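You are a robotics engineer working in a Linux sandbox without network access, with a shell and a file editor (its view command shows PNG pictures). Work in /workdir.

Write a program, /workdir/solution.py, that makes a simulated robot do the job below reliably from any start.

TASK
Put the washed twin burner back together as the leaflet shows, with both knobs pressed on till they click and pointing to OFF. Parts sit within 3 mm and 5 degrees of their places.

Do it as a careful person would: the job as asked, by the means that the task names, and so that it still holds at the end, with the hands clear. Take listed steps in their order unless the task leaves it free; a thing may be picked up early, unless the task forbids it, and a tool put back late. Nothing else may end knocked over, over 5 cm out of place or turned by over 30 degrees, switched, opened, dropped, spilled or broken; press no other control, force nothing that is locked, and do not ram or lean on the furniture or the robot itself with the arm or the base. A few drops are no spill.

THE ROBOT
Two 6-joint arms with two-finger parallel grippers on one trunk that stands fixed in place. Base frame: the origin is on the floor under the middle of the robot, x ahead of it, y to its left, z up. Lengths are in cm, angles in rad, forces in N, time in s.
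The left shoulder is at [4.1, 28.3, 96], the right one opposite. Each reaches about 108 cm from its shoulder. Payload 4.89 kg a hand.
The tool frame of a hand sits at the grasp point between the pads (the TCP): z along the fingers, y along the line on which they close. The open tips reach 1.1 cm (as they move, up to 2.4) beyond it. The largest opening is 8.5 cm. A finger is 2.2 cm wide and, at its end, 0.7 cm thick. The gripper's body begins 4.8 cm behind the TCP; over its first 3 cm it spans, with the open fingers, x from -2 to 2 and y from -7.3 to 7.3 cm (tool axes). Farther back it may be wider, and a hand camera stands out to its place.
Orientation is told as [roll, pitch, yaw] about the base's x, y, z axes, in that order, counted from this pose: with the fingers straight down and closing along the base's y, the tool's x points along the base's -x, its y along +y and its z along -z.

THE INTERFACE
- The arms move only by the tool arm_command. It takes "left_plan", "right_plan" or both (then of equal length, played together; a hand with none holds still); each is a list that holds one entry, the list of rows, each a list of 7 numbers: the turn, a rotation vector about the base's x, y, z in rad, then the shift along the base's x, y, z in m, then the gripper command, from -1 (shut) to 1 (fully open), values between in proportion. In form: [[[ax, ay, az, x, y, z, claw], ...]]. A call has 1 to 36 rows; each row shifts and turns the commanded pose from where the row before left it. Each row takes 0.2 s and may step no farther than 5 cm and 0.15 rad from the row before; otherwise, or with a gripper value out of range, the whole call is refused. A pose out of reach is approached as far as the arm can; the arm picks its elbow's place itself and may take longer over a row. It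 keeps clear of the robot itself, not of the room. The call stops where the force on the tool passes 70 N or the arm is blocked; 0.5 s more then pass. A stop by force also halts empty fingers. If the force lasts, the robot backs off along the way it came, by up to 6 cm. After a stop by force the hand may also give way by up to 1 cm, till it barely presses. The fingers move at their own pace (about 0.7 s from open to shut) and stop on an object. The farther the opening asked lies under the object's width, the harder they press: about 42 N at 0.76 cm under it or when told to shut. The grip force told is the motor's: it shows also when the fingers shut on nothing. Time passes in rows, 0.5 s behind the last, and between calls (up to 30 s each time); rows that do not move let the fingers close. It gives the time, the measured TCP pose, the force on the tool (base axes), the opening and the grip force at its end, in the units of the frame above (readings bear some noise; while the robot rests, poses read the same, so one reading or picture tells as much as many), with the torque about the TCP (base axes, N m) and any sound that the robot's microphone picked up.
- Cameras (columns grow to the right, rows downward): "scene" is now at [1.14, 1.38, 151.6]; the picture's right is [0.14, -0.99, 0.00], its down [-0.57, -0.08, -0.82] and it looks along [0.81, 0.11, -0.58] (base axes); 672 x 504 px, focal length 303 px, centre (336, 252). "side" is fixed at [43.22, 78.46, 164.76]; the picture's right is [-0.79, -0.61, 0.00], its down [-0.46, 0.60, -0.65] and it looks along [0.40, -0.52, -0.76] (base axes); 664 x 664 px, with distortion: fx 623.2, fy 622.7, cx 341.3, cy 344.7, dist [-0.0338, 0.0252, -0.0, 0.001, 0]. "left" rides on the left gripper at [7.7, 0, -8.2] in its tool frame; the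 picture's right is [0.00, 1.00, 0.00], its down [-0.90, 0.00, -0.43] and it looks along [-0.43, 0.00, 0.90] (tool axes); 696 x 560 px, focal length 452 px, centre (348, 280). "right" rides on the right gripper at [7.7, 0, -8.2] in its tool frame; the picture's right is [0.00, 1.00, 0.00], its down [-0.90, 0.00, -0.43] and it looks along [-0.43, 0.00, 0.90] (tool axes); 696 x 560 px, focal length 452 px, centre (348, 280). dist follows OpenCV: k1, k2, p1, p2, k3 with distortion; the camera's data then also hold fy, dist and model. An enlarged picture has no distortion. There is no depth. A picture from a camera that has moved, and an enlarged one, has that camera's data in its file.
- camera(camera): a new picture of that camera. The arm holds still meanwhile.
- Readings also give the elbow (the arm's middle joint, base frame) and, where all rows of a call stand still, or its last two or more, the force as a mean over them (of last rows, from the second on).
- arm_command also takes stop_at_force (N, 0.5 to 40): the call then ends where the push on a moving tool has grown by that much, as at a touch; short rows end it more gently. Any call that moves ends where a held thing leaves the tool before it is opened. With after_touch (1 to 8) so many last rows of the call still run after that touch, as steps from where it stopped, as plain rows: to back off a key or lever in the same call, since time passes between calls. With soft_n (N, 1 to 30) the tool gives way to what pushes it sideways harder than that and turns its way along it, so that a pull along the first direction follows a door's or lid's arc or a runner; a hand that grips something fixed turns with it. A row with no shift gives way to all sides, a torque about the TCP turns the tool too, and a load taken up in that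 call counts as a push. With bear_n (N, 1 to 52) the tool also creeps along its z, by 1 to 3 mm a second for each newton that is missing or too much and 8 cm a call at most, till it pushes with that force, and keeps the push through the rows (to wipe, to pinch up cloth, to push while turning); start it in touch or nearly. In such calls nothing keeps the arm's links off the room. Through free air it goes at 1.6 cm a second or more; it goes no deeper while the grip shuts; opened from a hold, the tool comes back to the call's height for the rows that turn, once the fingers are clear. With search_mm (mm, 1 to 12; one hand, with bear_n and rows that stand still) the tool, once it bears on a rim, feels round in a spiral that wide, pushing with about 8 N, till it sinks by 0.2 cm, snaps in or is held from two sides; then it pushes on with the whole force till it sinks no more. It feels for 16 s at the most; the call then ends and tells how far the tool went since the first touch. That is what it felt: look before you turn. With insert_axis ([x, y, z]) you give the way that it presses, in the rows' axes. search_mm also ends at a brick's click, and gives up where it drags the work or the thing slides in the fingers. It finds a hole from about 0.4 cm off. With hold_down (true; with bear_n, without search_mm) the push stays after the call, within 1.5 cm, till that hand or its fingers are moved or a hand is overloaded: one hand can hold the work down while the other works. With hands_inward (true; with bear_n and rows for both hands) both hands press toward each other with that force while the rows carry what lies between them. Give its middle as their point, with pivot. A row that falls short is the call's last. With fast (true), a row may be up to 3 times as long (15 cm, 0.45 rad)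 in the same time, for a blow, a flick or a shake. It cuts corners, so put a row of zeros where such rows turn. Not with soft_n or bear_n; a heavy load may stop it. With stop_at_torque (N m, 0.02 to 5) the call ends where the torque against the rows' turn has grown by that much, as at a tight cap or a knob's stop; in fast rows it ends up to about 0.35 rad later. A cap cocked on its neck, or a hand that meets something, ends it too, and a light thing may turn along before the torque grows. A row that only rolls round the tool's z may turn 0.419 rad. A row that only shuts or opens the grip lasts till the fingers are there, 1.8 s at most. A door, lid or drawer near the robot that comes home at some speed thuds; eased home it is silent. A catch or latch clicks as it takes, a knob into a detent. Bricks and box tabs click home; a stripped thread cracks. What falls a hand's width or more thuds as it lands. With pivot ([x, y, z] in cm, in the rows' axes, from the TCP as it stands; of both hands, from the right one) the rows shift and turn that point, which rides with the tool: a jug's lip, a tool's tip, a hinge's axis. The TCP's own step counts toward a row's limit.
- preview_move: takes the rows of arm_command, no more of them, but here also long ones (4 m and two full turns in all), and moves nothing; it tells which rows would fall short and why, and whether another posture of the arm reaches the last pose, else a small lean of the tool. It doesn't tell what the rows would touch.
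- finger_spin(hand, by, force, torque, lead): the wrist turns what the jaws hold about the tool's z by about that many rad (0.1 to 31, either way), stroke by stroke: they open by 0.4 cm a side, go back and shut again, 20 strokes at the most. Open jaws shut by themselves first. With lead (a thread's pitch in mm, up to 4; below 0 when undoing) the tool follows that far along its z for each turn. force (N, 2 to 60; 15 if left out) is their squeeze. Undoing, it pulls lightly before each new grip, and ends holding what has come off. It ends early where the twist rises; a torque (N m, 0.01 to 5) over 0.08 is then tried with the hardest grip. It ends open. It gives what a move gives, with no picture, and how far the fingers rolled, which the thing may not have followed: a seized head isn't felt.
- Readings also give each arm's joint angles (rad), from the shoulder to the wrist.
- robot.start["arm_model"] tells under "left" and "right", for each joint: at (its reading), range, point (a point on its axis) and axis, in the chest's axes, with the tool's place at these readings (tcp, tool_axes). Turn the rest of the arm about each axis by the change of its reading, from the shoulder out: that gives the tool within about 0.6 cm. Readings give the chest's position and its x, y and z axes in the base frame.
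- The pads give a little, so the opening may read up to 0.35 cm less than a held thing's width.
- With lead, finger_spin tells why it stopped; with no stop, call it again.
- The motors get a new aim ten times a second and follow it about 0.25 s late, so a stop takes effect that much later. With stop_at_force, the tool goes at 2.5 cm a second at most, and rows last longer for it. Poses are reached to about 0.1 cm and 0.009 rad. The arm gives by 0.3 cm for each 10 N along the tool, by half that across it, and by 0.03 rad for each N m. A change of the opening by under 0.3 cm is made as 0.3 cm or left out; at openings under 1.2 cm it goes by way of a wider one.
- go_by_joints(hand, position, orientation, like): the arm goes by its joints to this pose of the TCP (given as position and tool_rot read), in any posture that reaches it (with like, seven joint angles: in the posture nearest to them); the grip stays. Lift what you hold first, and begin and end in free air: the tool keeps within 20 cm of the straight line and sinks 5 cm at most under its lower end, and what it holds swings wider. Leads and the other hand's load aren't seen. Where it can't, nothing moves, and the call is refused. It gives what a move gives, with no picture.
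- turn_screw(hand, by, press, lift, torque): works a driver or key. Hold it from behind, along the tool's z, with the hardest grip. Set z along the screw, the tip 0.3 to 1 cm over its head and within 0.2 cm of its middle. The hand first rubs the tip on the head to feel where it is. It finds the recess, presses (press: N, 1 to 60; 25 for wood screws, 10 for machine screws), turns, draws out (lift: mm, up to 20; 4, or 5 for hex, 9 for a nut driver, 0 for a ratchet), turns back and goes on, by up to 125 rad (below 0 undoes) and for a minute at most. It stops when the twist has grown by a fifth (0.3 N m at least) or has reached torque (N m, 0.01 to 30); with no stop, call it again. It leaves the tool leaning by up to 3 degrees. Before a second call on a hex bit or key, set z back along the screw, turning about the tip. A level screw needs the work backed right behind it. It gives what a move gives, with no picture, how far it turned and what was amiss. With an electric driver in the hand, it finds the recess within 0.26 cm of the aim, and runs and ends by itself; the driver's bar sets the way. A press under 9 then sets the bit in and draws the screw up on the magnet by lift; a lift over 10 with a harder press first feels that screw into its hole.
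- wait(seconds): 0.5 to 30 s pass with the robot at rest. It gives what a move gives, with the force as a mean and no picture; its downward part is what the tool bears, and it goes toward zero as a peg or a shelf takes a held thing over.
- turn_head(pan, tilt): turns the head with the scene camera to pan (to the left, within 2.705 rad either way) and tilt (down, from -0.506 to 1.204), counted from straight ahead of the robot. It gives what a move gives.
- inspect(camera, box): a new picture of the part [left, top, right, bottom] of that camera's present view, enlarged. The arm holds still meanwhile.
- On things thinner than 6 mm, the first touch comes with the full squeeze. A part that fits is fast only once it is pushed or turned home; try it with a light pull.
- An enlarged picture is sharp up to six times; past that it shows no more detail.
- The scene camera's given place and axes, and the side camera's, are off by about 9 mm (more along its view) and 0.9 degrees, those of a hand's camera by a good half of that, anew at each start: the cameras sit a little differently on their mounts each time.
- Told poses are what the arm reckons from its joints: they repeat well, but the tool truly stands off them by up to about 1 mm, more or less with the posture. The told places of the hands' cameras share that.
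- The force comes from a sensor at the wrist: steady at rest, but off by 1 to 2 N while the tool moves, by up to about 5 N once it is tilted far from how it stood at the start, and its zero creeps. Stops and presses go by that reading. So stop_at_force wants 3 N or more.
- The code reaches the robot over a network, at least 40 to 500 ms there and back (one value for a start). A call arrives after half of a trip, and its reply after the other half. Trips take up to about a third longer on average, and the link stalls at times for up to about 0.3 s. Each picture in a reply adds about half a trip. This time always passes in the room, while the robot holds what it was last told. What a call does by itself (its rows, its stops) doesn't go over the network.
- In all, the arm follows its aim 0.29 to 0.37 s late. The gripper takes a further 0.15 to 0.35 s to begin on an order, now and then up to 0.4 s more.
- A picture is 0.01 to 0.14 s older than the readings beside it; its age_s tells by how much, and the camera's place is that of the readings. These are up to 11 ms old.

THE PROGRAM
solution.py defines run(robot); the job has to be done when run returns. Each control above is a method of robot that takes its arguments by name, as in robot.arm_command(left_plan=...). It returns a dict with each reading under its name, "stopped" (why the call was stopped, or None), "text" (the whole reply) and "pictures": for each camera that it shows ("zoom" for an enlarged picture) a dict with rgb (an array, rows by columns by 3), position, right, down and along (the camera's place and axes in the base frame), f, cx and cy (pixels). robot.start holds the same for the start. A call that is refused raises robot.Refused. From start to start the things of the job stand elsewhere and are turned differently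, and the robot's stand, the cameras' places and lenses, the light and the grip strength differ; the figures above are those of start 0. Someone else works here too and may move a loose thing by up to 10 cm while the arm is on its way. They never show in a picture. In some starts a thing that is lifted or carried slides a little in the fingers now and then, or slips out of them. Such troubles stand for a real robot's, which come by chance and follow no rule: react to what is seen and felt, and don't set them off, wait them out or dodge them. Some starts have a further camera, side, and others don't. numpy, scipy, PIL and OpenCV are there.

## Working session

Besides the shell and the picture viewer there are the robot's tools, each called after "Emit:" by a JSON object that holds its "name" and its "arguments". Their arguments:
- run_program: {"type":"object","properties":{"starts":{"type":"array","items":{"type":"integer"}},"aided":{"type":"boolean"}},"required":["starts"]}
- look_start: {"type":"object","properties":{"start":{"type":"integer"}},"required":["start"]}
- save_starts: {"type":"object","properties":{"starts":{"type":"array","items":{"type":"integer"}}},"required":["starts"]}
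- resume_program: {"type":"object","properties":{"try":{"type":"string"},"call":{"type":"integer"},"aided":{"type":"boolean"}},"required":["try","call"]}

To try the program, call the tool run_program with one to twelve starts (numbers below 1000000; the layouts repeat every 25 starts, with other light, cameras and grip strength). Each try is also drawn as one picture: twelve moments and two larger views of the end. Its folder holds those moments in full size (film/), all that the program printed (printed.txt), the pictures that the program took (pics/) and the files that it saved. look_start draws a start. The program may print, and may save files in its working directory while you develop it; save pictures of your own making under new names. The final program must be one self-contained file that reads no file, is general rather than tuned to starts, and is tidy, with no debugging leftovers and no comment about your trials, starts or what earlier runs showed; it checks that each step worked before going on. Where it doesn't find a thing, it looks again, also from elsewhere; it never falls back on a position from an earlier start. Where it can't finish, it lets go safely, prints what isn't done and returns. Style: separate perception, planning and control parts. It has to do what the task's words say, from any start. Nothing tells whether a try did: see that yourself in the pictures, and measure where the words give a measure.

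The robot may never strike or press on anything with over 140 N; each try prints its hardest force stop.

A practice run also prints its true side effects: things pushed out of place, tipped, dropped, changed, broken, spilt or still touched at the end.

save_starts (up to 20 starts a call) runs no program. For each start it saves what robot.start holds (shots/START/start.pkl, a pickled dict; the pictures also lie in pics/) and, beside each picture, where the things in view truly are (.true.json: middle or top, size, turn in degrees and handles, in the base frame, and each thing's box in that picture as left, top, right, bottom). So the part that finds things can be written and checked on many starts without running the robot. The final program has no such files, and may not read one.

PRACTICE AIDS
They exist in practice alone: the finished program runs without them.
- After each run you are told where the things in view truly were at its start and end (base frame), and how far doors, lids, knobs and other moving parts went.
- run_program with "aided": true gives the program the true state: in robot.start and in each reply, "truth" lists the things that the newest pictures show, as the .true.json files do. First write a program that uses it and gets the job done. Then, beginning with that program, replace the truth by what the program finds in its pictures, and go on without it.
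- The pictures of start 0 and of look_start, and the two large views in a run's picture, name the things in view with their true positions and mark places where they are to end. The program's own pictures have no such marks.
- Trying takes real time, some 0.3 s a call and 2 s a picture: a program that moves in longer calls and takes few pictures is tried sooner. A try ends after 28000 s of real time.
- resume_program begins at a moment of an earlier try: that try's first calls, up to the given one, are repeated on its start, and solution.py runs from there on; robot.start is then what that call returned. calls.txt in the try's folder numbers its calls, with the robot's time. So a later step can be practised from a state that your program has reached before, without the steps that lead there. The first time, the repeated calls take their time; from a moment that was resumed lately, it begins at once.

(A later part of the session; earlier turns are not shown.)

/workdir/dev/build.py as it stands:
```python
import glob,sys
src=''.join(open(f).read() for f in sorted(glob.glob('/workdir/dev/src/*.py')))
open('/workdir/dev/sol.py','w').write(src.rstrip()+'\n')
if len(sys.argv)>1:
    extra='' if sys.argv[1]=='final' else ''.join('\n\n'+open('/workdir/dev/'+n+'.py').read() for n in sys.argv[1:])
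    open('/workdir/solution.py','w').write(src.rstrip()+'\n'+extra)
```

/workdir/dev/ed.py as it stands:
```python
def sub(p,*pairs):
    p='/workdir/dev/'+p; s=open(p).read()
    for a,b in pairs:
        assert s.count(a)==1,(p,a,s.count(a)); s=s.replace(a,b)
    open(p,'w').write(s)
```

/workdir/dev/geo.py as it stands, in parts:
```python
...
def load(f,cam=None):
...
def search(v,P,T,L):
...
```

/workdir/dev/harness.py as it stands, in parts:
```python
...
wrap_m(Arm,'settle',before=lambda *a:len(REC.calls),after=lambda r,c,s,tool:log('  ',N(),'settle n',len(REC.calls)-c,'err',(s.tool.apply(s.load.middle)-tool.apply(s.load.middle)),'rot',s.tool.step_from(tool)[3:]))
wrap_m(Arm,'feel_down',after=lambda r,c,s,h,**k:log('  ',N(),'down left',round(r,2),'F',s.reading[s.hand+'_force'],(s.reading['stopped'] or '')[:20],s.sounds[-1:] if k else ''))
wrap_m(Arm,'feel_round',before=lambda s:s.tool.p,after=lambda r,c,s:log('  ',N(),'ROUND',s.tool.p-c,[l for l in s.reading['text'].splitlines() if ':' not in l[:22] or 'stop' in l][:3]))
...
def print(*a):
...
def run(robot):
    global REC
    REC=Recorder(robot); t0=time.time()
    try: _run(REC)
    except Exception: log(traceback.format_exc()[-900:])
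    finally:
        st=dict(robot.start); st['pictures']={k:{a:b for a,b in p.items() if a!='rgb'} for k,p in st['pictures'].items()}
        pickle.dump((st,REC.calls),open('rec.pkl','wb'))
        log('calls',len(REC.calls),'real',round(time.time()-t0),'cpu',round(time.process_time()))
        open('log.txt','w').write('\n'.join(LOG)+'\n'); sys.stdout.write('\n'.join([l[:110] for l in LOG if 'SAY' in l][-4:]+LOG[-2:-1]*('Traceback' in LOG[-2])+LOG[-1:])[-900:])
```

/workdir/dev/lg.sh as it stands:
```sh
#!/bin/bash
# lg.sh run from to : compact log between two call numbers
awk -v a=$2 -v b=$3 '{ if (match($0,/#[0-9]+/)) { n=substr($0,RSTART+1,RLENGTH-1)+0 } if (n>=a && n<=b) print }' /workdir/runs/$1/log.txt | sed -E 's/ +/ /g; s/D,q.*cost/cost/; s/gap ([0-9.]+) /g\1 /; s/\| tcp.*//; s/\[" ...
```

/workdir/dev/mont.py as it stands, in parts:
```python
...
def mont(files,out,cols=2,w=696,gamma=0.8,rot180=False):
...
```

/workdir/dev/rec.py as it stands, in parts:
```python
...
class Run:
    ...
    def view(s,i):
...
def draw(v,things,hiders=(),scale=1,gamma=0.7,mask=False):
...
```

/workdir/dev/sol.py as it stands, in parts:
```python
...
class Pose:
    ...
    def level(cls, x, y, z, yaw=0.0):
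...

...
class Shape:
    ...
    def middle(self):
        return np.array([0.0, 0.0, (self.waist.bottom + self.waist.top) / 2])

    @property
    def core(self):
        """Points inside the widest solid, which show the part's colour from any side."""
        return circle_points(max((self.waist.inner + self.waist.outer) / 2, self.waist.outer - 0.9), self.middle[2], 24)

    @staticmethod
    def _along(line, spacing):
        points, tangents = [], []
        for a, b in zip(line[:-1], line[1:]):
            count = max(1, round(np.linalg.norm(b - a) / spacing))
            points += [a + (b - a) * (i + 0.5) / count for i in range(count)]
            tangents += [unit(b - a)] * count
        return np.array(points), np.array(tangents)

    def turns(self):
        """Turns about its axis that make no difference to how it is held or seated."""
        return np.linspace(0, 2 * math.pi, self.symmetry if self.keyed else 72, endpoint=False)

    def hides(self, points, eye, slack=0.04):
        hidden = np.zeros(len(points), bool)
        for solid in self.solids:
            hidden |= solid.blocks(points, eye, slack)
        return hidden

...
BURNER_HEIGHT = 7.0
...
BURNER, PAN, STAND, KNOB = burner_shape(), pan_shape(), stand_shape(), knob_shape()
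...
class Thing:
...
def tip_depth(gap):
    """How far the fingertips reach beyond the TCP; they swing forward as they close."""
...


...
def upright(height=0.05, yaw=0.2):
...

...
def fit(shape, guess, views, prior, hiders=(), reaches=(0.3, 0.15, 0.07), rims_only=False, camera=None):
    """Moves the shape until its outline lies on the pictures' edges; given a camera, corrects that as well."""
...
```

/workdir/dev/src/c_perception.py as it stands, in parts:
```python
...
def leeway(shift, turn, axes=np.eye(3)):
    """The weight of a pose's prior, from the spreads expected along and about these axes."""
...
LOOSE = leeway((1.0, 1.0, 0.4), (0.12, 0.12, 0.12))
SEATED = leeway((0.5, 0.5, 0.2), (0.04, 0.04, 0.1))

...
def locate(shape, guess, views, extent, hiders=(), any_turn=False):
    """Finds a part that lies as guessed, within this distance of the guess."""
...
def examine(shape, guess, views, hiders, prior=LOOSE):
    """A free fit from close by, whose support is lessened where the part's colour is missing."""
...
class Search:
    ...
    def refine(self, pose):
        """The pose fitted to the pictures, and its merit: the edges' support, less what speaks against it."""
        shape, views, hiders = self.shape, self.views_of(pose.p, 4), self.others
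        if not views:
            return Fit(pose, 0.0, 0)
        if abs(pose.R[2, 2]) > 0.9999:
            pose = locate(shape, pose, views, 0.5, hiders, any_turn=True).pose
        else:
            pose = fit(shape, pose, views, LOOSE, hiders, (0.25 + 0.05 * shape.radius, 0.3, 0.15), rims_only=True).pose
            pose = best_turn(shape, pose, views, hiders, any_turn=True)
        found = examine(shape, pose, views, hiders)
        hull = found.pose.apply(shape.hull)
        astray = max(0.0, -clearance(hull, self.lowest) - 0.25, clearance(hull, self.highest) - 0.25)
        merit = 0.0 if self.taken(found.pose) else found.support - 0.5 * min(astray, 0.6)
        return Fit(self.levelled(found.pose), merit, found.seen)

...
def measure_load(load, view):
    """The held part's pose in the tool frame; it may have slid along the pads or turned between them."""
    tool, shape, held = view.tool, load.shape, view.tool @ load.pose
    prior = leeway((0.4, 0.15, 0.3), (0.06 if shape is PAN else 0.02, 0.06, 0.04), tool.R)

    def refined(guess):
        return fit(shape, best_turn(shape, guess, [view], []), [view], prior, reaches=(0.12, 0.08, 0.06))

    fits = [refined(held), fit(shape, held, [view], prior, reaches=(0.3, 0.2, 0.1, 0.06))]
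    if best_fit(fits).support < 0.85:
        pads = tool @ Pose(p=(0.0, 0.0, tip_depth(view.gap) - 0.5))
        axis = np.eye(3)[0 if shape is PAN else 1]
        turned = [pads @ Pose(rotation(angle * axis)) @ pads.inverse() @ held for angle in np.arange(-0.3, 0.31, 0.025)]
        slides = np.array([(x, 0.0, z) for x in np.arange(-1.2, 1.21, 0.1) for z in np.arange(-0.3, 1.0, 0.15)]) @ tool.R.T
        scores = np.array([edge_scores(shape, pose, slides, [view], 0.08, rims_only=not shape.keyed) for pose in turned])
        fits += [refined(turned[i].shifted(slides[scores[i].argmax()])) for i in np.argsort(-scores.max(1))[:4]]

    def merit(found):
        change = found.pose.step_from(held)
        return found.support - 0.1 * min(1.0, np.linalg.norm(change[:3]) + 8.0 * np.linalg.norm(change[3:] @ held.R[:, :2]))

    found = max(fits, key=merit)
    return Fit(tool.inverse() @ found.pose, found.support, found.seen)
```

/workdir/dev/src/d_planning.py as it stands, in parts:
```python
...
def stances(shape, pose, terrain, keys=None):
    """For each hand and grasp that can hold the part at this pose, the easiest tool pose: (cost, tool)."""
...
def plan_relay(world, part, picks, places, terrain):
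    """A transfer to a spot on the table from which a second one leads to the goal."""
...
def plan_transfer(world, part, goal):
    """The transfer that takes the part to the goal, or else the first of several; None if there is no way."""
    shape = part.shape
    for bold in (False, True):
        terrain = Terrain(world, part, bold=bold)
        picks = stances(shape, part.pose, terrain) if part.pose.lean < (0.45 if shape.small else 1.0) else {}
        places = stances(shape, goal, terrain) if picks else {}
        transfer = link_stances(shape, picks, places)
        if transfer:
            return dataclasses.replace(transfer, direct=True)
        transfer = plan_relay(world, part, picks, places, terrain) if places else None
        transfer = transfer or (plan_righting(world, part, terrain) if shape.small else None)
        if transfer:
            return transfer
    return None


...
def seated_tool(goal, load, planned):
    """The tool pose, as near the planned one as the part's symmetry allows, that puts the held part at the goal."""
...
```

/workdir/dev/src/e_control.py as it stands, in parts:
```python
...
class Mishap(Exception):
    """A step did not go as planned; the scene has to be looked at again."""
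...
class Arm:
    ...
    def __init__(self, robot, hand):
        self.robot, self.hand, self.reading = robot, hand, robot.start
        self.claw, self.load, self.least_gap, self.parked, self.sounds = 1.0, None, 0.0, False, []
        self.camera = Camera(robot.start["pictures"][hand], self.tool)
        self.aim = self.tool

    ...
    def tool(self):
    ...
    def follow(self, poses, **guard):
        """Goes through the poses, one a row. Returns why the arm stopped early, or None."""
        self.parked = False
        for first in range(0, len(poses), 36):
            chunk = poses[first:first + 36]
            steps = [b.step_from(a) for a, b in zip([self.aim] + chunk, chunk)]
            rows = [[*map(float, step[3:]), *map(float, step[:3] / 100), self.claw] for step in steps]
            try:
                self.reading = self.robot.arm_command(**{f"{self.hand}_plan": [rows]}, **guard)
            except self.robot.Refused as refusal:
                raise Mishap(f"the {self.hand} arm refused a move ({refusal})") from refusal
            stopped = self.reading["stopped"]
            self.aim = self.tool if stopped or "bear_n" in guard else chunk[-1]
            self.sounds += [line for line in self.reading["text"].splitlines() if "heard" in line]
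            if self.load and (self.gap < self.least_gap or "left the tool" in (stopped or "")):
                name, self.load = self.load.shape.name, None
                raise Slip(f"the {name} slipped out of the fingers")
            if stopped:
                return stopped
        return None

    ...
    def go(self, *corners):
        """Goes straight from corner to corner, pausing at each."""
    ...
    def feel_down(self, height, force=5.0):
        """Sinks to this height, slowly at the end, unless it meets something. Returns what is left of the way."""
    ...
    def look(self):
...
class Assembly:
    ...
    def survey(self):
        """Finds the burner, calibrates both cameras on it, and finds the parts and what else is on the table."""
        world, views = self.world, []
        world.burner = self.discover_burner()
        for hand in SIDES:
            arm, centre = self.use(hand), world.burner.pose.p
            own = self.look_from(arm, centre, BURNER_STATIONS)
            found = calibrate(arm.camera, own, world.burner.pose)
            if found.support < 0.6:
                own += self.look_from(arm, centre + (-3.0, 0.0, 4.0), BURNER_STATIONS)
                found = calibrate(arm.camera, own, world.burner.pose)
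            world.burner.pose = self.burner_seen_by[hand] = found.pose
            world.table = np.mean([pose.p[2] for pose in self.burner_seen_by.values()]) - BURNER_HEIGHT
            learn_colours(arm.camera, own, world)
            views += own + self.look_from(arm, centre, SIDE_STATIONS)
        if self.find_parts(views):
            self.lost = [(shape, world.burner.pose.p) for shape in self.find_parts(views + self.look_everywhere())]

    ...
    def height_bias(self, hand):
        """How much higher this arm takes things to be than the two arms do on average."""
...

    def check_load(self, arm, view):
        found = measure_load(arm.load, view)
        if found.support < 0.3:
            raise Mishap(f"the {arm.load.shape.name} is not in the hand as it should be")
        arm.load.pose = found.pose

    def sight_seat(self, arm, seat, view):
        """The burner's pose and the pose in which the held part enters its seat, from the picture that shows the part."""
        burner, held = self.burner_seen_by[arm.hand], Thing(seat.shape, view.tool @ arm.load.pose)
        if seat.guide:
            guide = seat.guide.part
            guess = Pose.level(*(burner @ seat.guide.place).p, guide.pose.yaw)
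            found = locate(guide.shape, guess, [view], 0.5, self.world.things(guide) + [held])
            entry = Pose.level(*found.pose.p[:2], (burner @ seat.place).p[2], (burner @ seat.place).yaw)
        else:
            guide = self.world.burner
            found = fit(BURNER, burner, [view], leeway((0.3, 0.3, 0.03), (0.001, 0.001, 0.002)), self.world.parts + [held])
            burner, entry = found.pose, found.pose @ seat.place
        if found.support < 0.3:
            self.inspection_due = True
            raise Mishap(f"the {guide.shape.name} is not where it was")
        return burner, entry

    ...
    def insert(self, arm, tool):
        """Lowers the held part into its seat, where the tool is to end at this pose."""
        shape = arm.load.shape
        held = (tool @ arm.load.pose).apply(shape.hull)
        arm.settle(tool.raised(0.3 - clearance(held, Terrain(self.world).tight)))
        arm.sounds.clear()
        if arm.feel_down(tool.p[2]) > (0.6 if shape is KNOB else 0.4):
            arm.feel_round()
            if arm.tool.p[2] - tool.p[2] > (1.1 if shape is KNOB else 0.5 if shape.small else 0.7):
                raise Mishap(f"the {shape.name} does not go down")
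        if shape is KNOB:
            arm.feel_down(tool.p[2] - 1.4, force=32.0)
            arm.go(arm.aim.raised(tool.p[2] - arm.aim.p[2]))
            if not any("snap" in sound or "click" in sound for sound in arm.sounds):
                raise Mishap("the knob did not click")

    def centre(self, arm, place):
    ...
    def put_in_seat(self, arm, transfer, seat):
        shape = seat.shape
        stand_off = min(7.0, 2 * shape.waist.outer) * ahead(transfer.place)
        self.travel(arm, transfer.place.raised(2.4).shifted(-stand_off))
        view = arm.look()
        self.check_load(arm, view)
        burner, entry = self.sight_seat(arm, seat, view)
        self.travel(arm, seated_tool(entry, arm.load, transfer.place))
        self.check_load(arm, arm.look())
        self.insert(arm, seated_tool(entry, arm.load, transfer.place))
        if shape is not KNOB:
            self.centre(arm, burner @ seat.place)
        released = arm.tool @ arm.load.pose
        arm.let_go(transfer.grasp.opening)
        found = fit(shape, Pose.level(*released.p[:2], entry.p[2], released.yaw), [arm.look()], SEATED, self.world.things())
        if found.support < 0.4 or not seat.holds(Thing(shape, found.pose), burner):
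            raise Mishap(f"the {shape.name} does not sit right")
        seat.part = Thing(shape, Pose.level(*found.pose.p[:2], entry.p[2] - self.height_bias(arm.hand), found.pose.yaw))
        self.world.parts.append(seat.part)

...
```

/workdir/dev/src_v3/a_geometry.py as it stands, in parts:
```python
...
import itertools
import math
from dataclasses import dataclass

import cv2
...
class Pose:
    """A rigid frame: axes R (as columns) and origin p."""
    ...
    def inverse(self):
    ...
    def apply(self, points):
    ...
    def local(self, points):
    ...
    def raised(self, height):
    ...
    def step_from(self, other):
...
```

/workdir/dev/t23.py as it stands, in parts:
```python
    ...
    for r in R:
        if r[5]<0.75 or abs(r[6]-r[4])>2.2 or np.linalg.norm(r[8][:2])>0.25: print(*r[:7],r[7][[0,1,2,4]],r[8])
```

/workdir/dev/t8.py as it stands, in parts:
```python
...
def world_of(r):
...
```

View /workdir/view/m.png

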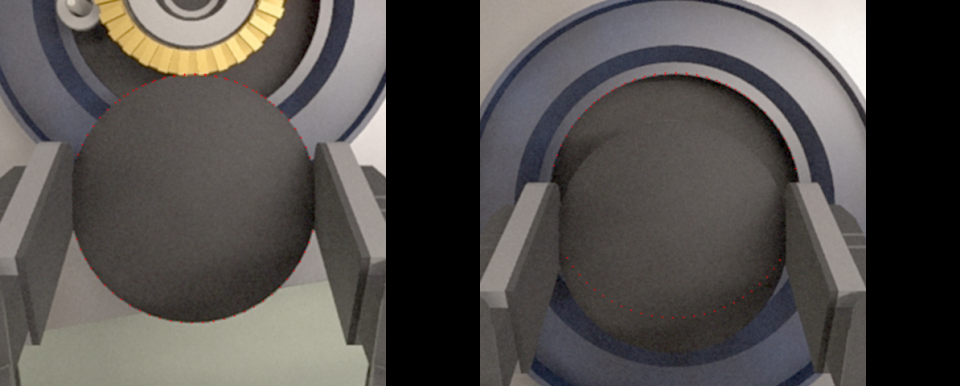

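```bash
cd /workdir/dev; python3 - <<'E'
from ed import sub
sub('src/c_perception.py',
('''    """The held part's pose in the tool frame; it may have slid along the pads or turned between them."""
''','''    """The held part's pose in the tool frame; its weight may have drawn it along the pads or turned it between them."""
'''),
('''        pads = tool @ Pose(p=(0.0, 0.0, tip_depth(view.gap) - 0.5))
''',''),
('''    prior = leeway((0.4, 0.15, 0.3), (0.06 if shape is PAN else 0.02, 0.06, 0.04), tool.R)
''','''    pads = tool @ Pose(p=(0.0, 0.0, tip_depth(view.gap) - 0.5))
    prior = leeway((0.4, 0.15, 0.3), (0.06 if shape is PAN else 0.02, 0.06, 0.04), tool.R)
'''),
('''        change = found.pose.step_from(held)
        return found.support - 0.1 * min(1.0, np.linalg.norm(change[:3]) + 8.0 * np.linalg.norm(change[3:] @ held.R[:, :2]))
''','''        x, y, rise = found.pose.apply(held.local(pads.p)) - pads.p
        return found.support - 0.3 * math.hypot(x, y, max(rise, -0.1 * rise)) - 0.5 * (held.inverse() @ found.pose).lean
'''),
('''        if abs(pose.R[2, 2]) > 0.9999:
            pose = locate(shape, pose, views, 0.5, hiders, any_turn=True).pose
''','''        level = abs(pose.R[2, 2]) > 0.9999
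        if level:
            pose = locate(shape, pose, views, 0.5, hiders, any_turn=True).pose
'''),
('''        found = examine(shape, pose, views, hiders)
        hull''','''        found = examine(shape, pose, views, hiders, RESTING if level else LOOSE)
        hull'''),
('SEATED = ','RESTING = '))
s=open('src/e_control.py').read().replace('SEATED','RESTING'); open('src/e_control.py','w').write(s)
a=s.index('    def check_load('); b=s.index('    def sight_seat(')
sub('src/e_control.py',(s[a:b],''),
('''        self.check_load(arm, view)
''','''        beside = measure_load(arm.load, view)
        if beside.support < 0.3:
            raise Mishap(f"the {shape.name} is not in the hand as it should be")
        arm.load.pose = beside.pose
'''),
('''        self.check_load(arm, arm.look())
''','''        over = measure_load(arm.load, arm.look())
        if over.support > 0.7 * beside.support:
            arm.load.pose = over.pose
'''),
('''            world.table = np.mean([pose.p[2] for pose in self.burner_seen_by.values()]) - BURNER_HEIGHT
''','''            world.table = np.mean([pose.p[2] for pose in self.burner_seen_by.values()]) - BURNER_HEIGHT
            world.burner.pose = found.pose.raised(-self.height_bias(hand))
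'''),
('''            world.burner.pose = self.burner_seen_by[hand] = found.pose
''','''            self.burner_seen_by[hand] = found.pose
'''),
('''        if shape is KNOB:
            arm.feel_down(tool.p[2] - 1.4, force=32.0)
            arm.go(arm.aim.raised(tool.p[2] - arm.aim.p[2]))
            if not any("snap" in sound or "click" in sound for sound in arm.sounds):
                raise Mishap("the knob did not click")
''','''
    @staticmethod
    def press_home(arm, tool):
        """Presses the knob on, no harder than it takes for it to click."""
        for force in (18.0, 32.0):
            if not arm.heard_click:
                arm.feel_down(tool.p[2] - 1.4, force=force)
        if not arm.heard_click:
            raise Mishap("the knob did not click")
        arm.go(arm.aim.raised(max(0.0, tool.p[2] - arm.aim.p[2])))
'''),
('''        arm.sounds.clear()
''','''        arm.heard_click = False
'''),
('''        self.insert(arm, seated_tool(entry, arm.load, transfer.place))
        if shape is not KNOB:
''','''        tool = seated_tool(entry, arm.load, transfer.place)
        self.insert(arm, tool)
        if shape is KNOB:
            self.press_home(arm, tool)
        else:
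'''),
('self.parked, self.sounds = 1.0, None, 0.0, False, []','self.parked, self.heard_click = 1.0, None, 0.0, False, False'),
('''            self.sounds += [line for line in self.reading["text"].splitlines() if "heard" in line]
''','''            self.heard_click |= bool(re.search(r"heard.*(snap|click)", self.reading["text"]))
'''))
sub('src/a_geometry.py',('import math\n','import math\nimport re\n'))
sub('src/d_planning.py',
('''        picks = stances(shape, part.pose, terrain) if part.pose.lean < (0.45 if shape.small else 1.0) else {}
        places = stances(shape, goal, terrain) if picks else {}
''','''        picks = stances(shape, part.pose, terrain) if part.pose.lean < (0.45 if shape.small else 1.0) else {}
        places = stances(shape, goal, terrain)
        if not places:
            continue
'''),
('''        transfer = plan_relay(world, part, picks, places, terrain) if places else None
''','''        transfer = plan_relay(world, part, picks, places, terrain) if picks else None
'''))
sub('harness.py',("s.sounds[-1:] if k else ''","(k,s.heard_click) if k else ''"))
E
python3 build.py; sed -i "s/^RUNS=.*/RUNS=['011_start%d'%s for s in (3,4,5,6,7,8,10,11,12,13)]+['012_start%d'%s for s in (0,15,18,19,21,22)]/" picks.py; sed -i 's/if r\[5\]<0.75 or abs(r\[6\]-r\[4\])>2.2 or np.linalg.norm(r\[8\]\[:2\])>0.25/if r[5]<0.6 or abs(r[6]-r[4])>2.5 or np.linalg.norm(r[8][:2])>0.25/' t23.py; python3 t23.py | tail -24
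```

```text
drip pan 53 sup 0.79 min 0.61 [ 0.03  0.18 -0.  ] [0.12 0.17 0.01] lean err 0.5 t 0.1
knob 73 sup 0.93 min 0.77 [-0.05  0.03  0.01] [0.08 0.04 0.01] lean err 0.5 t 0.1
large cap 31 sup 0.93 min 0.44 [ 0.03 -0.06 -0.01] [0.07 0.03 0.01] lean err 0.7 t 0.1
large head 32 sup 0.94 min 0.79 [-0.03 -0.01 -0.  ] [0.07 0.06 0.01] lean err 0.3 t 0.2
large ring 31 sup 0.97 min 0.93 [ 0.   -0.01 -0.01] [0.1  0.09 0.02] lean err 0.5 t 0.0
pan stand 60 sup 0.92 min 0.70 [-0.09  0.02 -0.  ] [0.2  0.08 0.03] lean err 0.3 t 0.3
small cap 28 sup 0.87 min 0.54 [ 0.04 -0.07 -0.01] [0.06 0.04 0.01] lean err 0.9 t 0.1
small head 31 sup 0.93 min 0.84 [-0.02 -0.03 -0.  ] [0.06 0.04 0.01] lean err 0.3 t 0.1
small ring 32 sup 0.96 min 0.90 [ 0.01 -0.05 -0.01] [0.07 0.03 0.  ] lean err 0.4 t 0.0
6 170 small cap 0.3 1 0.54 1.0 [ 0.11  0.01 -0.07 -0.02] [0.02 0.08 0.07]
7 61 drip pan 0.24 14 0.21 1.7 [-0.03 -0.02 -0.02  0.02] [0.71 0.89 4.  ]
7 63 drip pan 0.24 12 0.17 5.6 [ 0.02  0.   -0.05  0.02] [0.8  0.89 3.84]
7 213 pan stand 0.52 8 0.77 7.5 [-1.05  0.22  0.44 -0.15] [-0.11 -0.23  1.62]
0 159 large cap 0.45 1 0.44 0.3 [ 0.01 -0.11 -0.09 -0.02] [-0.   -0.09  0.15]
0 184 large cap 0.37 5 0.84 2.0 [-0.05  0.02 -0.03 -0.06] [0.04 0.08 0.43]
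18 187 small cap 0.6 4 0.73 10.4 [-0.34  0.05  0.12 -0.19] [-0.15 -0.07  0.41]
18 189 small cap 0.6 6 0.68 10.7 [-0.36  0.06  0.15 -0.19] [-0.1  -0.12  0.54]
19 195 small cap 0.45 5 0.8 0.7 [-0.02  0.01 -0.04 -0.08] [-0.03 -0.07  0.28]
22 197 pan stand 0.45 6 0.96 5.8 [-0.63 -0.05  0.26 -0.1 ] [-0.2  -0.2   1.31]
22 218 pan stand 0.45 8 0.53 6.2 [-1.06  0.03  0.63 -0.1 ] [ 0.   -0.41  1.45]
```

```bash
cd /workdir/dev; python3 build.py truthlib harness drops; python3 -c "import ast;ast.parse(open('/workdir/solution.py').read())"; sed -i "s/if 'SAY' in l\]\[-4:\]/if 'SAY' in l][-1:]/" harness.py; python3 build.py truthlib harness drops
```

```text
(no output)
```

Emit:
{"name": "run_program", "arguments": {"starts": [2,9,16,17,23,1,20,14], "aided": true}}

```text
start 2: the program ran to its end; ended at 631 s after 179 calls; force stops 0; side effects: none; picture: runs/013_start2/film.png
truly, at the start (base frame, cm): twin burner middle [91.2, 14.2, 78.7], turned -90.0 degrees; drip pan middle [76.4, 53.7, 75.0], turned -107.0 degrees; large burner head middle [73.3, 34.9, 75.4], turned 3.0 degrees; large flame ring middle [72.7, 11.8, 74.6], turned -87.0 degrees; large burner cap middle [92.6, 58.8, 74.7], turned -113.0 degrees; round pan stand middle [109.6, 53.6, 76.4], turned 69.0 degrees; drip pan middle [83.1, -30.7, 75.0], turned -173.0 degrees; small burner head middle [71.5, -10.6, 75.4], turned -114.0 degrees; small flame ring middle [73.2, 19.6, 74.6], turned 166.0 degrees; small burner cap middle [88.6, -17.4, 74.7], turned 68.0 degrees; round pan stand middle [108.4, -18.0, 76.4], turned 90.0 degrees; burner knob middle [69.0, 26.3, 75.4], turned -101.0 degrees; burner knob middle [72.9, 0.0, 75.4], turned -152.0 degrees
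truly, at the end (base frame, cm): twin burner middle [91.2, 14.2, 78.7], turned -90.0 degrees; drip pan middle [93.9, 25.4, 80.8], turned -115.0 degrees; large burner head middle [73.4, 22.1, 76.7], turned -13.0 degrees; large flame ring middle [72.7, 11.8, 74.6], turned -87.0 degrees; large burner cap middle [92.6, 58.8, 74.7], turned -113.0 degrees; round pan stand middle [109.6, 53.6, 76.4], turned 69.0 degrees; drip pan middle [93.9, 2.9, 80.8], turned 90.0 degrees; small burner head middle [71.5, -10.6, 75.4], turned -114.0 degrees; small flame ring middle [73.2, 19.2, 74.6], turned 168.0 degrees; small burner cap middle [88.6, -17.4, 74.7], turned 68.0 degrees; round pan stand middle [108.4, -18.0, 76.4], turned 90.0 degrees; burner knob middle [68.0, 23.7, 75.4], turned 159.0 degrees; burner knob middle [72.9, 0.0, 75.4], turned -152.0 degrees
#178 SAY Stopped: the large burner head cannot be taken. Not in place: large burner head, small burner head, l
calls 179 real 1041 cpu 320

start 9: the program ran to its end; ended at 1036 s after 350 calls; force stops 0; side effects: none; picture: runs/013_start9/film.png
truly, at the start (base frame, cm): twin burner middle [86.6, 10.0, 78.7], turned -90.0 degrees; drip pan middle [76.0, 51.5, 75.0], turned -121.0 degrees; large burner head middle [65.6, 32.1, 75.4], turned -107.0 degrees; large flame ring middle [66.2, 6.8, 74.6], turned -75.0 degrees; large burner cap middle [105.1, 35.8, 74.7], turned -111.0 degrees; round pan stand middle [104.9, 52.8, 76.4], turned -26.0 degrees; drip pan middle [69.7, -23.5, 75.0], turned -95.0 degrees; small burner head middle [69.2, -9.4, 75.4], turned -89.0 degrees; small flame ring middle [69.8, 16.1, 74.6], turned -102.0 degrees; small burner cap middle [84.3, -27.5, 74.7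], turned 32.0 degrees; round pan stand middle [101.5, -27.2, 76.4], turned 87.0 degrees; burner knob middle [65.9, 22.9, 75.4], turned 93.0 degrees; burner knob middle [61.4, -5.0, 75.4], turned 146.0 degrees
truly, at the end (base frame, cm): twin burner middle [86.6, 10.0, 78.7], turned -90.0 degrees; drip pan middle [89.2, 21.1, 80.8], turned -152.0 degrees; large burner head middle [90.1, 21.2, 82.0], turned -90.0 degrees; large flame ring middle [89.2, 21.1, 83.4], turned -97.0 degrees; large burner cap middle [105.1, 35.8, 74.7], turned -111.0 degrees; round pan stand middle [104.9, 52.8, 76.4], turned -26.0 degrees; drip pan middle [89.3, -1.1, 80.8], turned -65.0 degrees; small burner head middle [90.5, -1.4, 82.0], turned -90.0 degrees; small flame ring middle [88.1, 1.2, 80.2], turned -147.0 degrees; small burner cap middle [84.3, -27.5, 74.7], turned 32.0 degrees; round pan stand middle [101.5, -27.2, 76.4], turned 87.0 degrees; burner knob middle [65.9, 22.9, 75.4], turned 93.0 degrees; burner knob middle [61.4, -5.0, 75.4], turned 146.0 degrees
#349 SAY Stopped: the small flame ring does not get into its place. Not in place: small flame ring, large burn
calls 350 real 1206 cpu 267

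start 16: the program ran to its end; ended at 1501 s after 378 calls; force stops 0; side effects: none; picture: runs/013_start16/film.png
truly, at the start (base frame, cm): twin burner middle [89.4, 19.3, 78.7], turned -82.0 degrees; drip pan middle [78.3, 66.2, 75.0], turned 17.0 degrees; large burner head middle [65.7, 39.0, 75.4], turned -6.0 degrees; large flame ring middle [67.5, 13.7, 74.6], turned -147.0 degrees; large burner cap middle [80.1, 49.5, 74.7], turned -89.0 degrees; round pan stand middle [99.3, 57.6, 76.4], turned -91.0 degrees; drip pan middle [70.0, -18.2, 75.0], turned -90.0 degrees; small burner head middle [68.8, 1.2, 75.4], turned 164.0 degrees; small flame ring middle [66.3, 51.4, 74.6], turned -101.0 degrees; small burner cap middle [83.3, -16.1, 74.7], turned -48.0 degrees; round pan stand middle [101.1, -19.5, 76.4], turned -27.0 degrees; burner knob middle [67.8, 25.0, 75.4], turned -34.0 degrees; burner knob middle [61.8, -4.5, 75.4], turned -157.0 degrees
truly, at the end (base frame, cm): twin burner middle [89.4, 19.3, 78.7], turned -82.0 degrees; drip pan middle [78.3, 66.2, 75.0], turned 17.0 degrees; large burner head middle [65.7, 39.0, 75.4], turned -6.0 degrees; large flame ring middle [67.5, 13.7, 74.6], turned -147.0 degrees; large burner cap middle [80.1, 49.5, 74.7], turned -89.0 degrees; round pan stand middle [99.3, 57.6, 76.4], turned -91.0 degrees; drip pan middle [70.0, -18.2, 75.0], turned -90.0 degrees; small burner head middle [68.8, 1.2, 75.4], turned 164.0 degrees; small flame ring middle [66.3, 51.4, 74.6], turned -101.0 degrees; small burner cap middle [83.3, -16.1, 74.7], turned -48.0 degrees; round pan stand middle [101.1, -19.5, 76.4], turned -27.0 degrees; burner knob middle [67.8, 25.0, 75.4], turned -34.0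 degrees; burner knob middle [61.8, -4.5, 75.4], turned -157.0 degrees
#377 SAY Stopped: the large burner head cannot be found. Not in place: drip pan, drip pan, large burner head, 
calls 378 real 1974 cpu 838

start 17: the program ran to its end; ended at 575 s after 155 calls; force stops 0; side effects: twin head0 on the floor; picture: runs/013_start17/film.png
truly, at the start (base frame, cm): twin burner middle [88.9, 11.2, 78.7], turned -90.0 degrees; drip pan middle [79.5, 57.2, 75.0], turned 87.0 degrees; large burner head middle [66.8, 35.2, 75.4], turned -92.0 degrees; large flame ring middle [65.8, 3.3, 74.6], turned -108.0 degrees; large burner cap middle [83.3, 39.1, 74.7], turned -96.0 degrees; round pan stand middle [107.2, 50.2, 76.4], turned -9.0 degrees; drip pan middle [68.0, -34.0, 75.0], turned 60.0 degrees; small burner head middle [84.5, -19.7, 75.4], turned -13.0 degrees; small flame ring middle [68.4, 12.0, 74.6], turned 61.0 degrees; small burner cap middle [92.3, -18.7, 74.7], turned -173.0 degrees; round pan stand middle [101.1, -34.5, 76.4], turned 154.0 degrees; burner knob middle [69.5, 20.9, 75.4], turned 1.0 degrees; burner knob middle [71.9, -6.2, 75.4], turned -112.0 degrees
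truly, at the end (base frame, cm): twin burner middle [88.9, 11.2, 78.7], turned -90.0 degrees; drip pan middle [91.5, 22.5, 80.8], turned -19.0 degrees; large burner head middle [95.8, 82.8, 1.4], turned -106.0 degrees; large flame ring middle [65.8, 3.3, 74.6], turned -108.0 degrees; large burner cap middle [83.3, 39.2, 74.7], turned -95.0 degrees; round pan stand middle [107.2, 50.2, 76.4], turned -9.0 degrees; drip pan middle [91.7, 0.1, 80.8], turned 14.0 degrees; small burner head middle [84.5, -19.7, 75.4], turned -13.0 degrees; small flame ring middle [68.4, 12.0, 74.6], turned 61.0 degrees; small burner cap middle [92.3, -18.7, 74.7], turned -173.0 degrees; round pan stand middle [101.1, -34.5, 76.4], turned 154.0 degrees; burner knob middle [69.5, 20.9, 75.4], turned 1.0 degrees; burner knob middle [71.9, -6.2, 75.4], turned -112.0 degrees
#154 SAY Stopped: the large burner head cannot be found. Not in place: large burner head, small burner head, l
calls 155 real 957 cpu 266

start 23: the program ran to its end; ended at 1336 s after 484 calls; force stops 0; side effects: none; picture: runs/013_start23/film.png
truly, at the start (base frame, cm): twin burner middle [91.5, 10.6, 78.7], turned -93.0 degrees; drip pan middle [79.1, 44.9, 75.0], turned -87.0 degrees; large burner head middle [70.8, 29.6, 75.4], turned 86.0 degrees; large flame ring middle [70.7, 6.8, 74.6], turned 111.0 degrees; large burner cap middle [93.7, 38.1, 74.7], turned -83.0 degrees; round pan stand middle [106.7, 55.9, 76.4], turned 122.0 degrees; drip pan middle [74.7, -25.0, 75.0], turned -1.0 degrees; small burner head middle [71.6, -12.2, 75.4], turned 175.0 degrees; small flame ring middle [69.5, 14.8, 74.6], turned -104.0 degrees; small burner cap middle [86.3, -19.5, 74.7],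 turned -83.0 degrees; round pan stand middle [105.1, -26.6, 76.4], turned 109.0 degrees; burner knob middle [70.2, 22.5, 75.4], turned -62.0 degrees; burner knob middle [73.6, -2.9, 75.4], turned -153.0 degrees
truly, at the end (base frame, cm): twin burner middle [91.5, 10.6, 78.7], turned -93.0 degrees; drip pan middle [94.9, 21.7, 80.8], turned -67.0 degrees; large burner head middle [95.6, 21.5, 82.0], turned -93.0 degrees; large flame ring middle [94.7, 21.6, 83.4], turned -30.0 degrees; large burner cap middle [94.8, 21.6, 84.2], turned -68.0 degrees; round pan stand middle [106.7, 55.9, 76.4], turned 122.0 degrees; drip pan middle [93.5, -0.8, 80.8], turned -52.0 degrees; small burner head middle [94.6, -0.8, 82.0], turned -93.0 degrees; small flame ring middle [93.4, -0.8, 83.4], turned -53.0 degrees; small burner cap middle [90.7, -3.0, 79.7], turned -155.0 degrees; round pan stand middle [105.1, -26.6, 76.4], turned 109.0 degrees; burner knob middle [70.2, 22.5, 75.4], turned -62.0 degrees; burner knob middle [72.2, -5.0, 75.4], turned -116.0 degrees
#483 SAY Stopped: the small burner cap cannot be found. Not in place: small burner cap, pan stand, pan stand, 
calls 484 real 1391 cpu 276

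start 1: the program ran to its end; ended at 1363 s after 519 calls; force stops 0; side effects: none; picture: runs/013_start1/film.png
truly, at the start (base frame, cm): twin burner middle [91.1, 20.1, 78.7], turned -88.0 degrees; drip pan middle [71.4, 57.4, 75.0], turned -142.0 degrees; large burner head middle [70.1, 39.5, 75.4], turned 1.0 degrees; large flame ring middle [72.6, 15.5, 74.6], turned -90.0 degrees; large burner cap middle [88.0, 50.9, 74.7], turned -99.0 degrees; round pan stand middle [102.0, 53.5, 76.4], turned -90.0 degrees; drip pan middle [72.0, -19.8, 75.0], turned 68.0 degrees; small burner head middle [69.9, -3.1, 75.4], turned -174.0 degrees; small flame ring middle [73.4, 24.5, 74.6], turned -81.0 degrees; small burner cap middle [87.7, -7.8, 74.7], turned -120.0 degrees; round pan stand middle [104.4, -21.2, 76.4], turned -109.0 degrees; burner knob middle [74.1, 31.7, 75.4], turned -116.0 degrees; burner knob middle [69.4, 5.3, 75.4], turned -66.0 degrees
truly, at the end (base frame, cm): twin burner middle [91.1, 20.1, 78.7], turned -88.0 degrees; drip pan middle [93.5, 31.4, 80.8], turned 129.0 degrees; large burner head middle [94.2, 31.5, 82.0], turned -88.0 degrees; large flame ring middle [93.4, 31.5, 83.4], turned 142.0 degrees; large burner cap middle [93.4, 31.5, 84.2], turned -48.0 degrees; round pan stand middle [93.3, 31.4, 83.4], turned -179.0 degrees; drip pan middle [94.0, 9.0, 80.8], turned 147.0 degrees; small burner head middle [95.2, 9.0, 82.0], turned -88.0 degrees; small flame ring middle [94.2, 8.9, 83.4], turned 102.0 degrees; small burner cap middle [94.1, 8.8, 84.2], turned -172.0 degrees; round pan stand middle [94.1, 8.9, 83.4], turned -89.0 degrees; burner knob middle [82.3, 15.4, 82.7], turned -92.0 degrees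; burner knob middle [82.1, 24.3, 82.7], turned -88.0 degrees
#518 SAY The burner is assembled. | tcp [82.06, 14.67, 100.34] [51.96, -49.89, 110.09]
calls 519 real 1376 cpu 246

start 20: the program ran to its end; ended at 1446 s after 523 calls; force stops 0; side effects: none; picture: runs/013_start20/film.png
truly, at the start (base frame, cm): twin burner middle [86.6, 15.0, 78.7], turned -90.0 degrees; drip pan middle [75.0, 56.1, 75.0], turned 162.0 degrees; large burner head middle [68.8, 40.9, 75.4], turned -169.0 degrees; large flame ring middle [68.8, 11.4, 74.6], turned 93.0 degrees; large burner cap middle [104.8, 27.6, 74.7], turned 11.0 degrees; round pan stand middle [96.9, 59.9, 76.4], turned 100.0 degrees; drip pan middle [69.0, -20.3, 75.0], turned -62.0 degrees; small burner head middle [65.3, -4.7, 75.4], turned 10.0 degrees; small flame ring middle [65.7, 18.7, 74.6], turned 9.0 degrees; small burner cap middle [84.9, -15.6, 74.7], turned -104.0 degrees; round pan stand middle [92.4, -29.6, 76.4], turned -80.0 degrees; burner knob middle [67.8, 29.6, 75.4], turned -105.0 degrees; burner knob middle [69.6, 3.3, 75.4], turned -66.0 degrees
truly, at the end (base frame, cm): twin burner middle [86.6, 15.0, 78.7], turned -90.0 degrees; drip pan middle [89.3, 26.1, 80.8], turned 136.0 degrees; large burner head middle [90.1, 26.1, 82.0], turned -90.0 degrees; large flame ring middle [89.3, 26.0, 83.4], turned -158.0 degrees; large burner cap middle [89.3, 26.1, 84.2], turned -108.0 degrees; round pan stand middle [89.3, 26.1, 83.4], turned 180.0 degrees; drip pan middle [89.2, 3.8, 80.8], turned -2.0 degrees; small burner head middle [90.4, 3.7, 82.0], turned -90.0 degrees; small flame ring middle [89.3, 3.7, 83.4], turned -170.0 degrees; small burner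 cap middle [89.4, 3.6, 84.2], turned -169.0 degrees; round pan stand middle [89.3, 3.6, 83.4], turned -90.0 degrees; burner knob middle [77.7, 19.4, 82.7], turned -90.0 degrees; burner knob middle [77.7, 10.5, 82.7], turned -90.0 degrees
#522 SAY The burner is assembled. | tcp [79.68, 9.16, 100.41] [52.0, -50.07, 110.02]
calls 523 real 1474 cpu 252

start 14: the program ran to its end; ended at 1534 s after 420 calls; force stops 0; side effects: none; picture: runs/013_start14/film.png
truly, at the start (base frame, cm): twin burner middle [90.5, 15.1, 78.7], turned -83.0 degrees; drip pan middle [75.0, 63.5, 75.0], turned 89.0 degrees; large burner head middle [67.6, 32.5, 75.4], turned -147.0 degrees; large flame ring middle [65.6, 10.5, 74.6], turned -92.0 degrees; large burner cap middle [86.0, 47.0, 74.7], turned -96.0 degrees; round pan stand middle [101.0, 52.0, 76.4], turned 174.0 degrees; drip pan middle [74.8, -33.0, 75.0], turned 157.0 degrees; small burner head middle [70.0, -7.9, 75.4], turned 77.0 degrees; small flame ring middle [67.0, 22.3, 74.6], turned -48.0 degrees; small burner cap middle [79.5, -18.2, 74.7], turned 154.0 degrees; round pan stand middle [102.1, -25.0, 76.4], turned 101.0 degrees; burner knob middle [65.2, 44.4, 75.4], turned 32.0 degrees; burner knob middle [66.0, 1.6, 75.4], turned -55.0 degrees
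truly, at the end (base frame, cm): twin burner middle [90.5, 15.1, 78.7], turned -83.0 degrees; drip pan middle [91.8, 26.5, 80.8], turned -28.0 degrees; large burner head middle [92.6, 26.5, 82.0], turned -83.0 degrees; large flame ring middle [65.6, 10.5, 74.6], turned -92.0 degrees; large burner cap middle [86.0, 47.1, 74.7], turned -97.0 degrees; round pan stand middle [101.0, 52.0, 76.4], turned 174.0 degrees; drip pan middle [94.5, 4.3, 80.8], turned 180.0 degrees; small burner head middle [91.6, 3.3, 81.3], turned -68.0 degrees; small flame ring middle [67.0, 22.3, 74.6], turned -48.0 degrees; small burner cap middle [79.5, -18.2, 74.7], turned 154.0 degrees; round pan stand middle [102.1, -25.0, 76.4], turned 101.0 degrees; burner knob middle [65.3, 46.0, 75.4], turned 41.0 degrees; burner knob middle [66.0, 1.6, 75.4], turned -55.0 degrees
#419 SAY Stopped: the small burner head cannot be found. Not in place: small burner head, large flame ring, sm
calls 420 real 1769 cpu 553
```

```bash
cd /workdir/runs; /workdir/dev/lg.sh 013_start16 0 110 140 | grep -v review | sed -E 's/mid \[/[/; s/cpu [0-9]+//' | head -24 | cut -c1-125; cd ../dev; cat > t29.py <<'E'
from t8 import *
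r=Run(sys.argv[1]); w,V,T=world_of(r); pal=np.array([(60,160,60),(0,0,0),(170,170,170),(255,80,0),(0,200,255)],np.uint8); ims=[]
for k in map(int,sys.argv[2:]): v=V[k]; ims+=[v.rgb[:,:,::-1],pal[v.colours]]; print(v.camera.steel,v.camera.tabletop)
mont(ims,'/workdir/view/m.png',4,400,1.0)
E
python3 t29.py 013_start16 0 6 8 15
```

```text
#3 (array([90.2, 19.3, 81.8]), -1.441, 0.97)
#15 calib [-2.350e-01 -2.110e-01 -3.254e+00 -9.000e-03 2.000e-03 1.400e-02] sup 0.44 err [-0.11 -0.04 3.9] yaw -1.5 tilt 0
#27 calib [-1.597 -0.223 -1.439 -0.006 0.036 -0.024] sup 0.23 err [0.99 0.31 -0.59] yaw 2.7 tilt 0
#44 calib [0.152 -0.285 0.989 -0.004 -0.002 0.002] sup 0.97 err [0.03 -0.03 -0.15] yaw -0.5 tilt 0
 #48 search drip pan merit 0.88 1030 [70.05 -18.18 74.85] lean 0  err [0.05 0.02 -0.37] tilt 0
 #48 search drip pan merit 0.37 968 [78.2 68.19 74.85] lean 0  err [-0.1 1.99 -0.37] tilt 0
 #48 search large head merit 0.63 982 [69.07 2.2 75.2] lean 0  err [3.46 -36. -0.37] yaw 170.7 tilt 0
 #48 search small head merit 0.34 680 [65.09 38.04 75.2] lean 0  err [-4.03 35.74 -0.37] yaw 165.0 tilt 0
 #48 search large ring merit 0.83 900 [67.48 13.67 74.28] lean 0  err [-0.02 -0.03 -0.37] tilt 0
 #48 search small ring merit 0.62 565 [65.87 52.76 74.28] lean 0  err [-0.43 1.36 -0.37] tilt 0
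 #48 search large cap merit 0.5 421 [83.3 -16.09 74.61] lean 0  err [3.2 -65.59 -0.37] tilt 0
 #48 search small cap merit 0.94 326 [83.32 -16.11 74.61] lean 0  err [0.02 -0.01 -0.37] tilt 0
 #48 search pan stand merit 0.76 820 [101.08 -19.53 74.08] lean 0  err [-0.02 -0.03 -0.37] yaw -0.2 tilt 0
 #48 search pan stand merit 0.37 1049 [97.79 57.65 74.08] lean 0  err [-1.51 0.05 -0.37] yaw 2.4 tilt 0
 #48 search knob merit 0.91 932 [61.84 -4.52 74.28] lean 0  err [0.04 -0.02 -0.37] yaw 0.2 tilt 0
 #48 search knob merit 0.3 96 [110.58 -51.83 74.28] lean 0  err [48.78 -47.33 -0.37] yaw 89.5 tilt 0
 #74 search drip pan merit 0.87 1509 [70.06 -18.19 74.85] lean 0  err [0.06 0.01 -0.37] tilt 0
 #74 search drip pan merit 0.43 1430 [77.69 66.88 74.85] lean 0  err [-0.61 0.68 -0.37] tilt 0
 #74 search large head merit 0.64 991 [69.07 2.26 75.2] lean 0  err [3.46 -35.95 -0.37] yaw 171.4 tilt 0
 #74 search small head merit 0.41 681 [65.34 38.09 75.2] lean 0  err [-3.78 35.78 -0.37] yaw 168.9 tilt 0
 #74 search large ring merit 0.73 899 [67.51 13.74 74.28] lean 0  err [0.01 0.04 -0.37] tilt 0
 #74 search small ring merit 0.3 711 [67.07 51.48 74.28] lean 0  err [0.77 0.08 -0.37] tilt 0
 #74 search large cap merit 0.5 431 [83.19 -16.07 74.61] lean 0  err [3.09 -65.57 -0.37] tilt 0
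 #74 search small cap merit 0.95 330 [83.34 -16.11 74.61] lean 0  err [0.04 -0.01 -0.37] tilt 0
[ 0.1  -0.09  4.87] [ 0.02 -0.19  4.91]
[ 0.1  -0.09  4.87] [ 0.02 -0.19  4.91]
[ 0.1  -0.09  4.87] [ 0.02 -0.19  4.91]Traceback (most recent call last):
  File "/workdir/dev/t29.py", line 3, in <module>
    for k in map(int,sys.argv[2:]): v=V[k]; ims+=[v.rgb[:,:,::-1],pal[v.colours]]; print(v.camera.steel,v.camera.tabletop)
                                                                      ^^^^^^^^^
    val = self.func(instance)
  File "/workdir/dev/sol.py", line 547, in colours
    tints, green = self.tints(), (self.camera.tabletop - self.camera.steel)[:2]
                                  ~~~~~~~~~~~~~~~~~~~~~^~~~~~~~~~~~~~~~~~~
TypeError: unsupported operand type(s) for -: 'NoneType' and 'NoneType'
```

View /workdir/view/m.png

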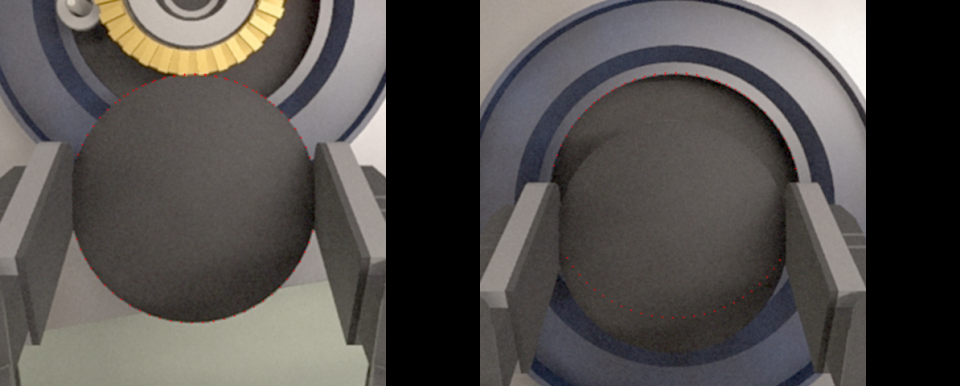

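```bash
cd /workdir/dev; cat > t29.py <<'E'
from t8 import *
r=Run('013_start16'); idx=[i for i in sorted(r.file) if 3<i<=15]; r.cams['left'].correction=Pose(); V=[r.view(i) for i in idx]
g=Pose.level(90.2,19.3,81.8,-1.441); mont([draw(v,[Thing(BURNER,g)]) for v in V],'/workdir/view/m.png',3,480,1.0)
cam=V[0].camera
for reaches in [(1.5,),(1.5,1.0),(1.5,1.0,0.6),(1.0,0.6,0.3,0.15,0.08),(0.6,0.6,0.3,0.15,0.08)]:
    cam.correction=Pose(); f=fit(BURNER,g,V,upright(3.0),reaches=reaches,camera=cam); print(reaches,f.pose.p,round(f.pose.yaw,3),round(f.support,2),cam.correction.step_from(Pose())*(1,1,1,57,57,57))
E
python3 t29.py
```

```text
(1.5,) [89.76 19.24 83.33] -1.44 0.33 [-0.16  0.28 -1.86  0.3  -0.   -0.01]
(1.5, 1.0) [89.54 19.2  84.39] -1.444 0.34 [-0.28  0.08 -2.86 -0.09  0.09  0.14]
(1.5, 1.0, 0.6) [89.37 19.19 85.2 ] -1.452 0.38 [-0.29 -0.18 -3.56 -0.58  0.1   0.5 ]
(1.0, 0.6, 0.3, 0.15, 0.08) [89.7  19.24 83.71] -1.437 0.36 [-0.21  0.43 -2.    0.27  0.02 -0.21]
(0.6, 0.6, 0.3, 0.15, 0.08) [90.04 19.28 82.29] -1.441 0.34 [-0.11  0.17 -0.53  0.13 -0.    0.01]
```

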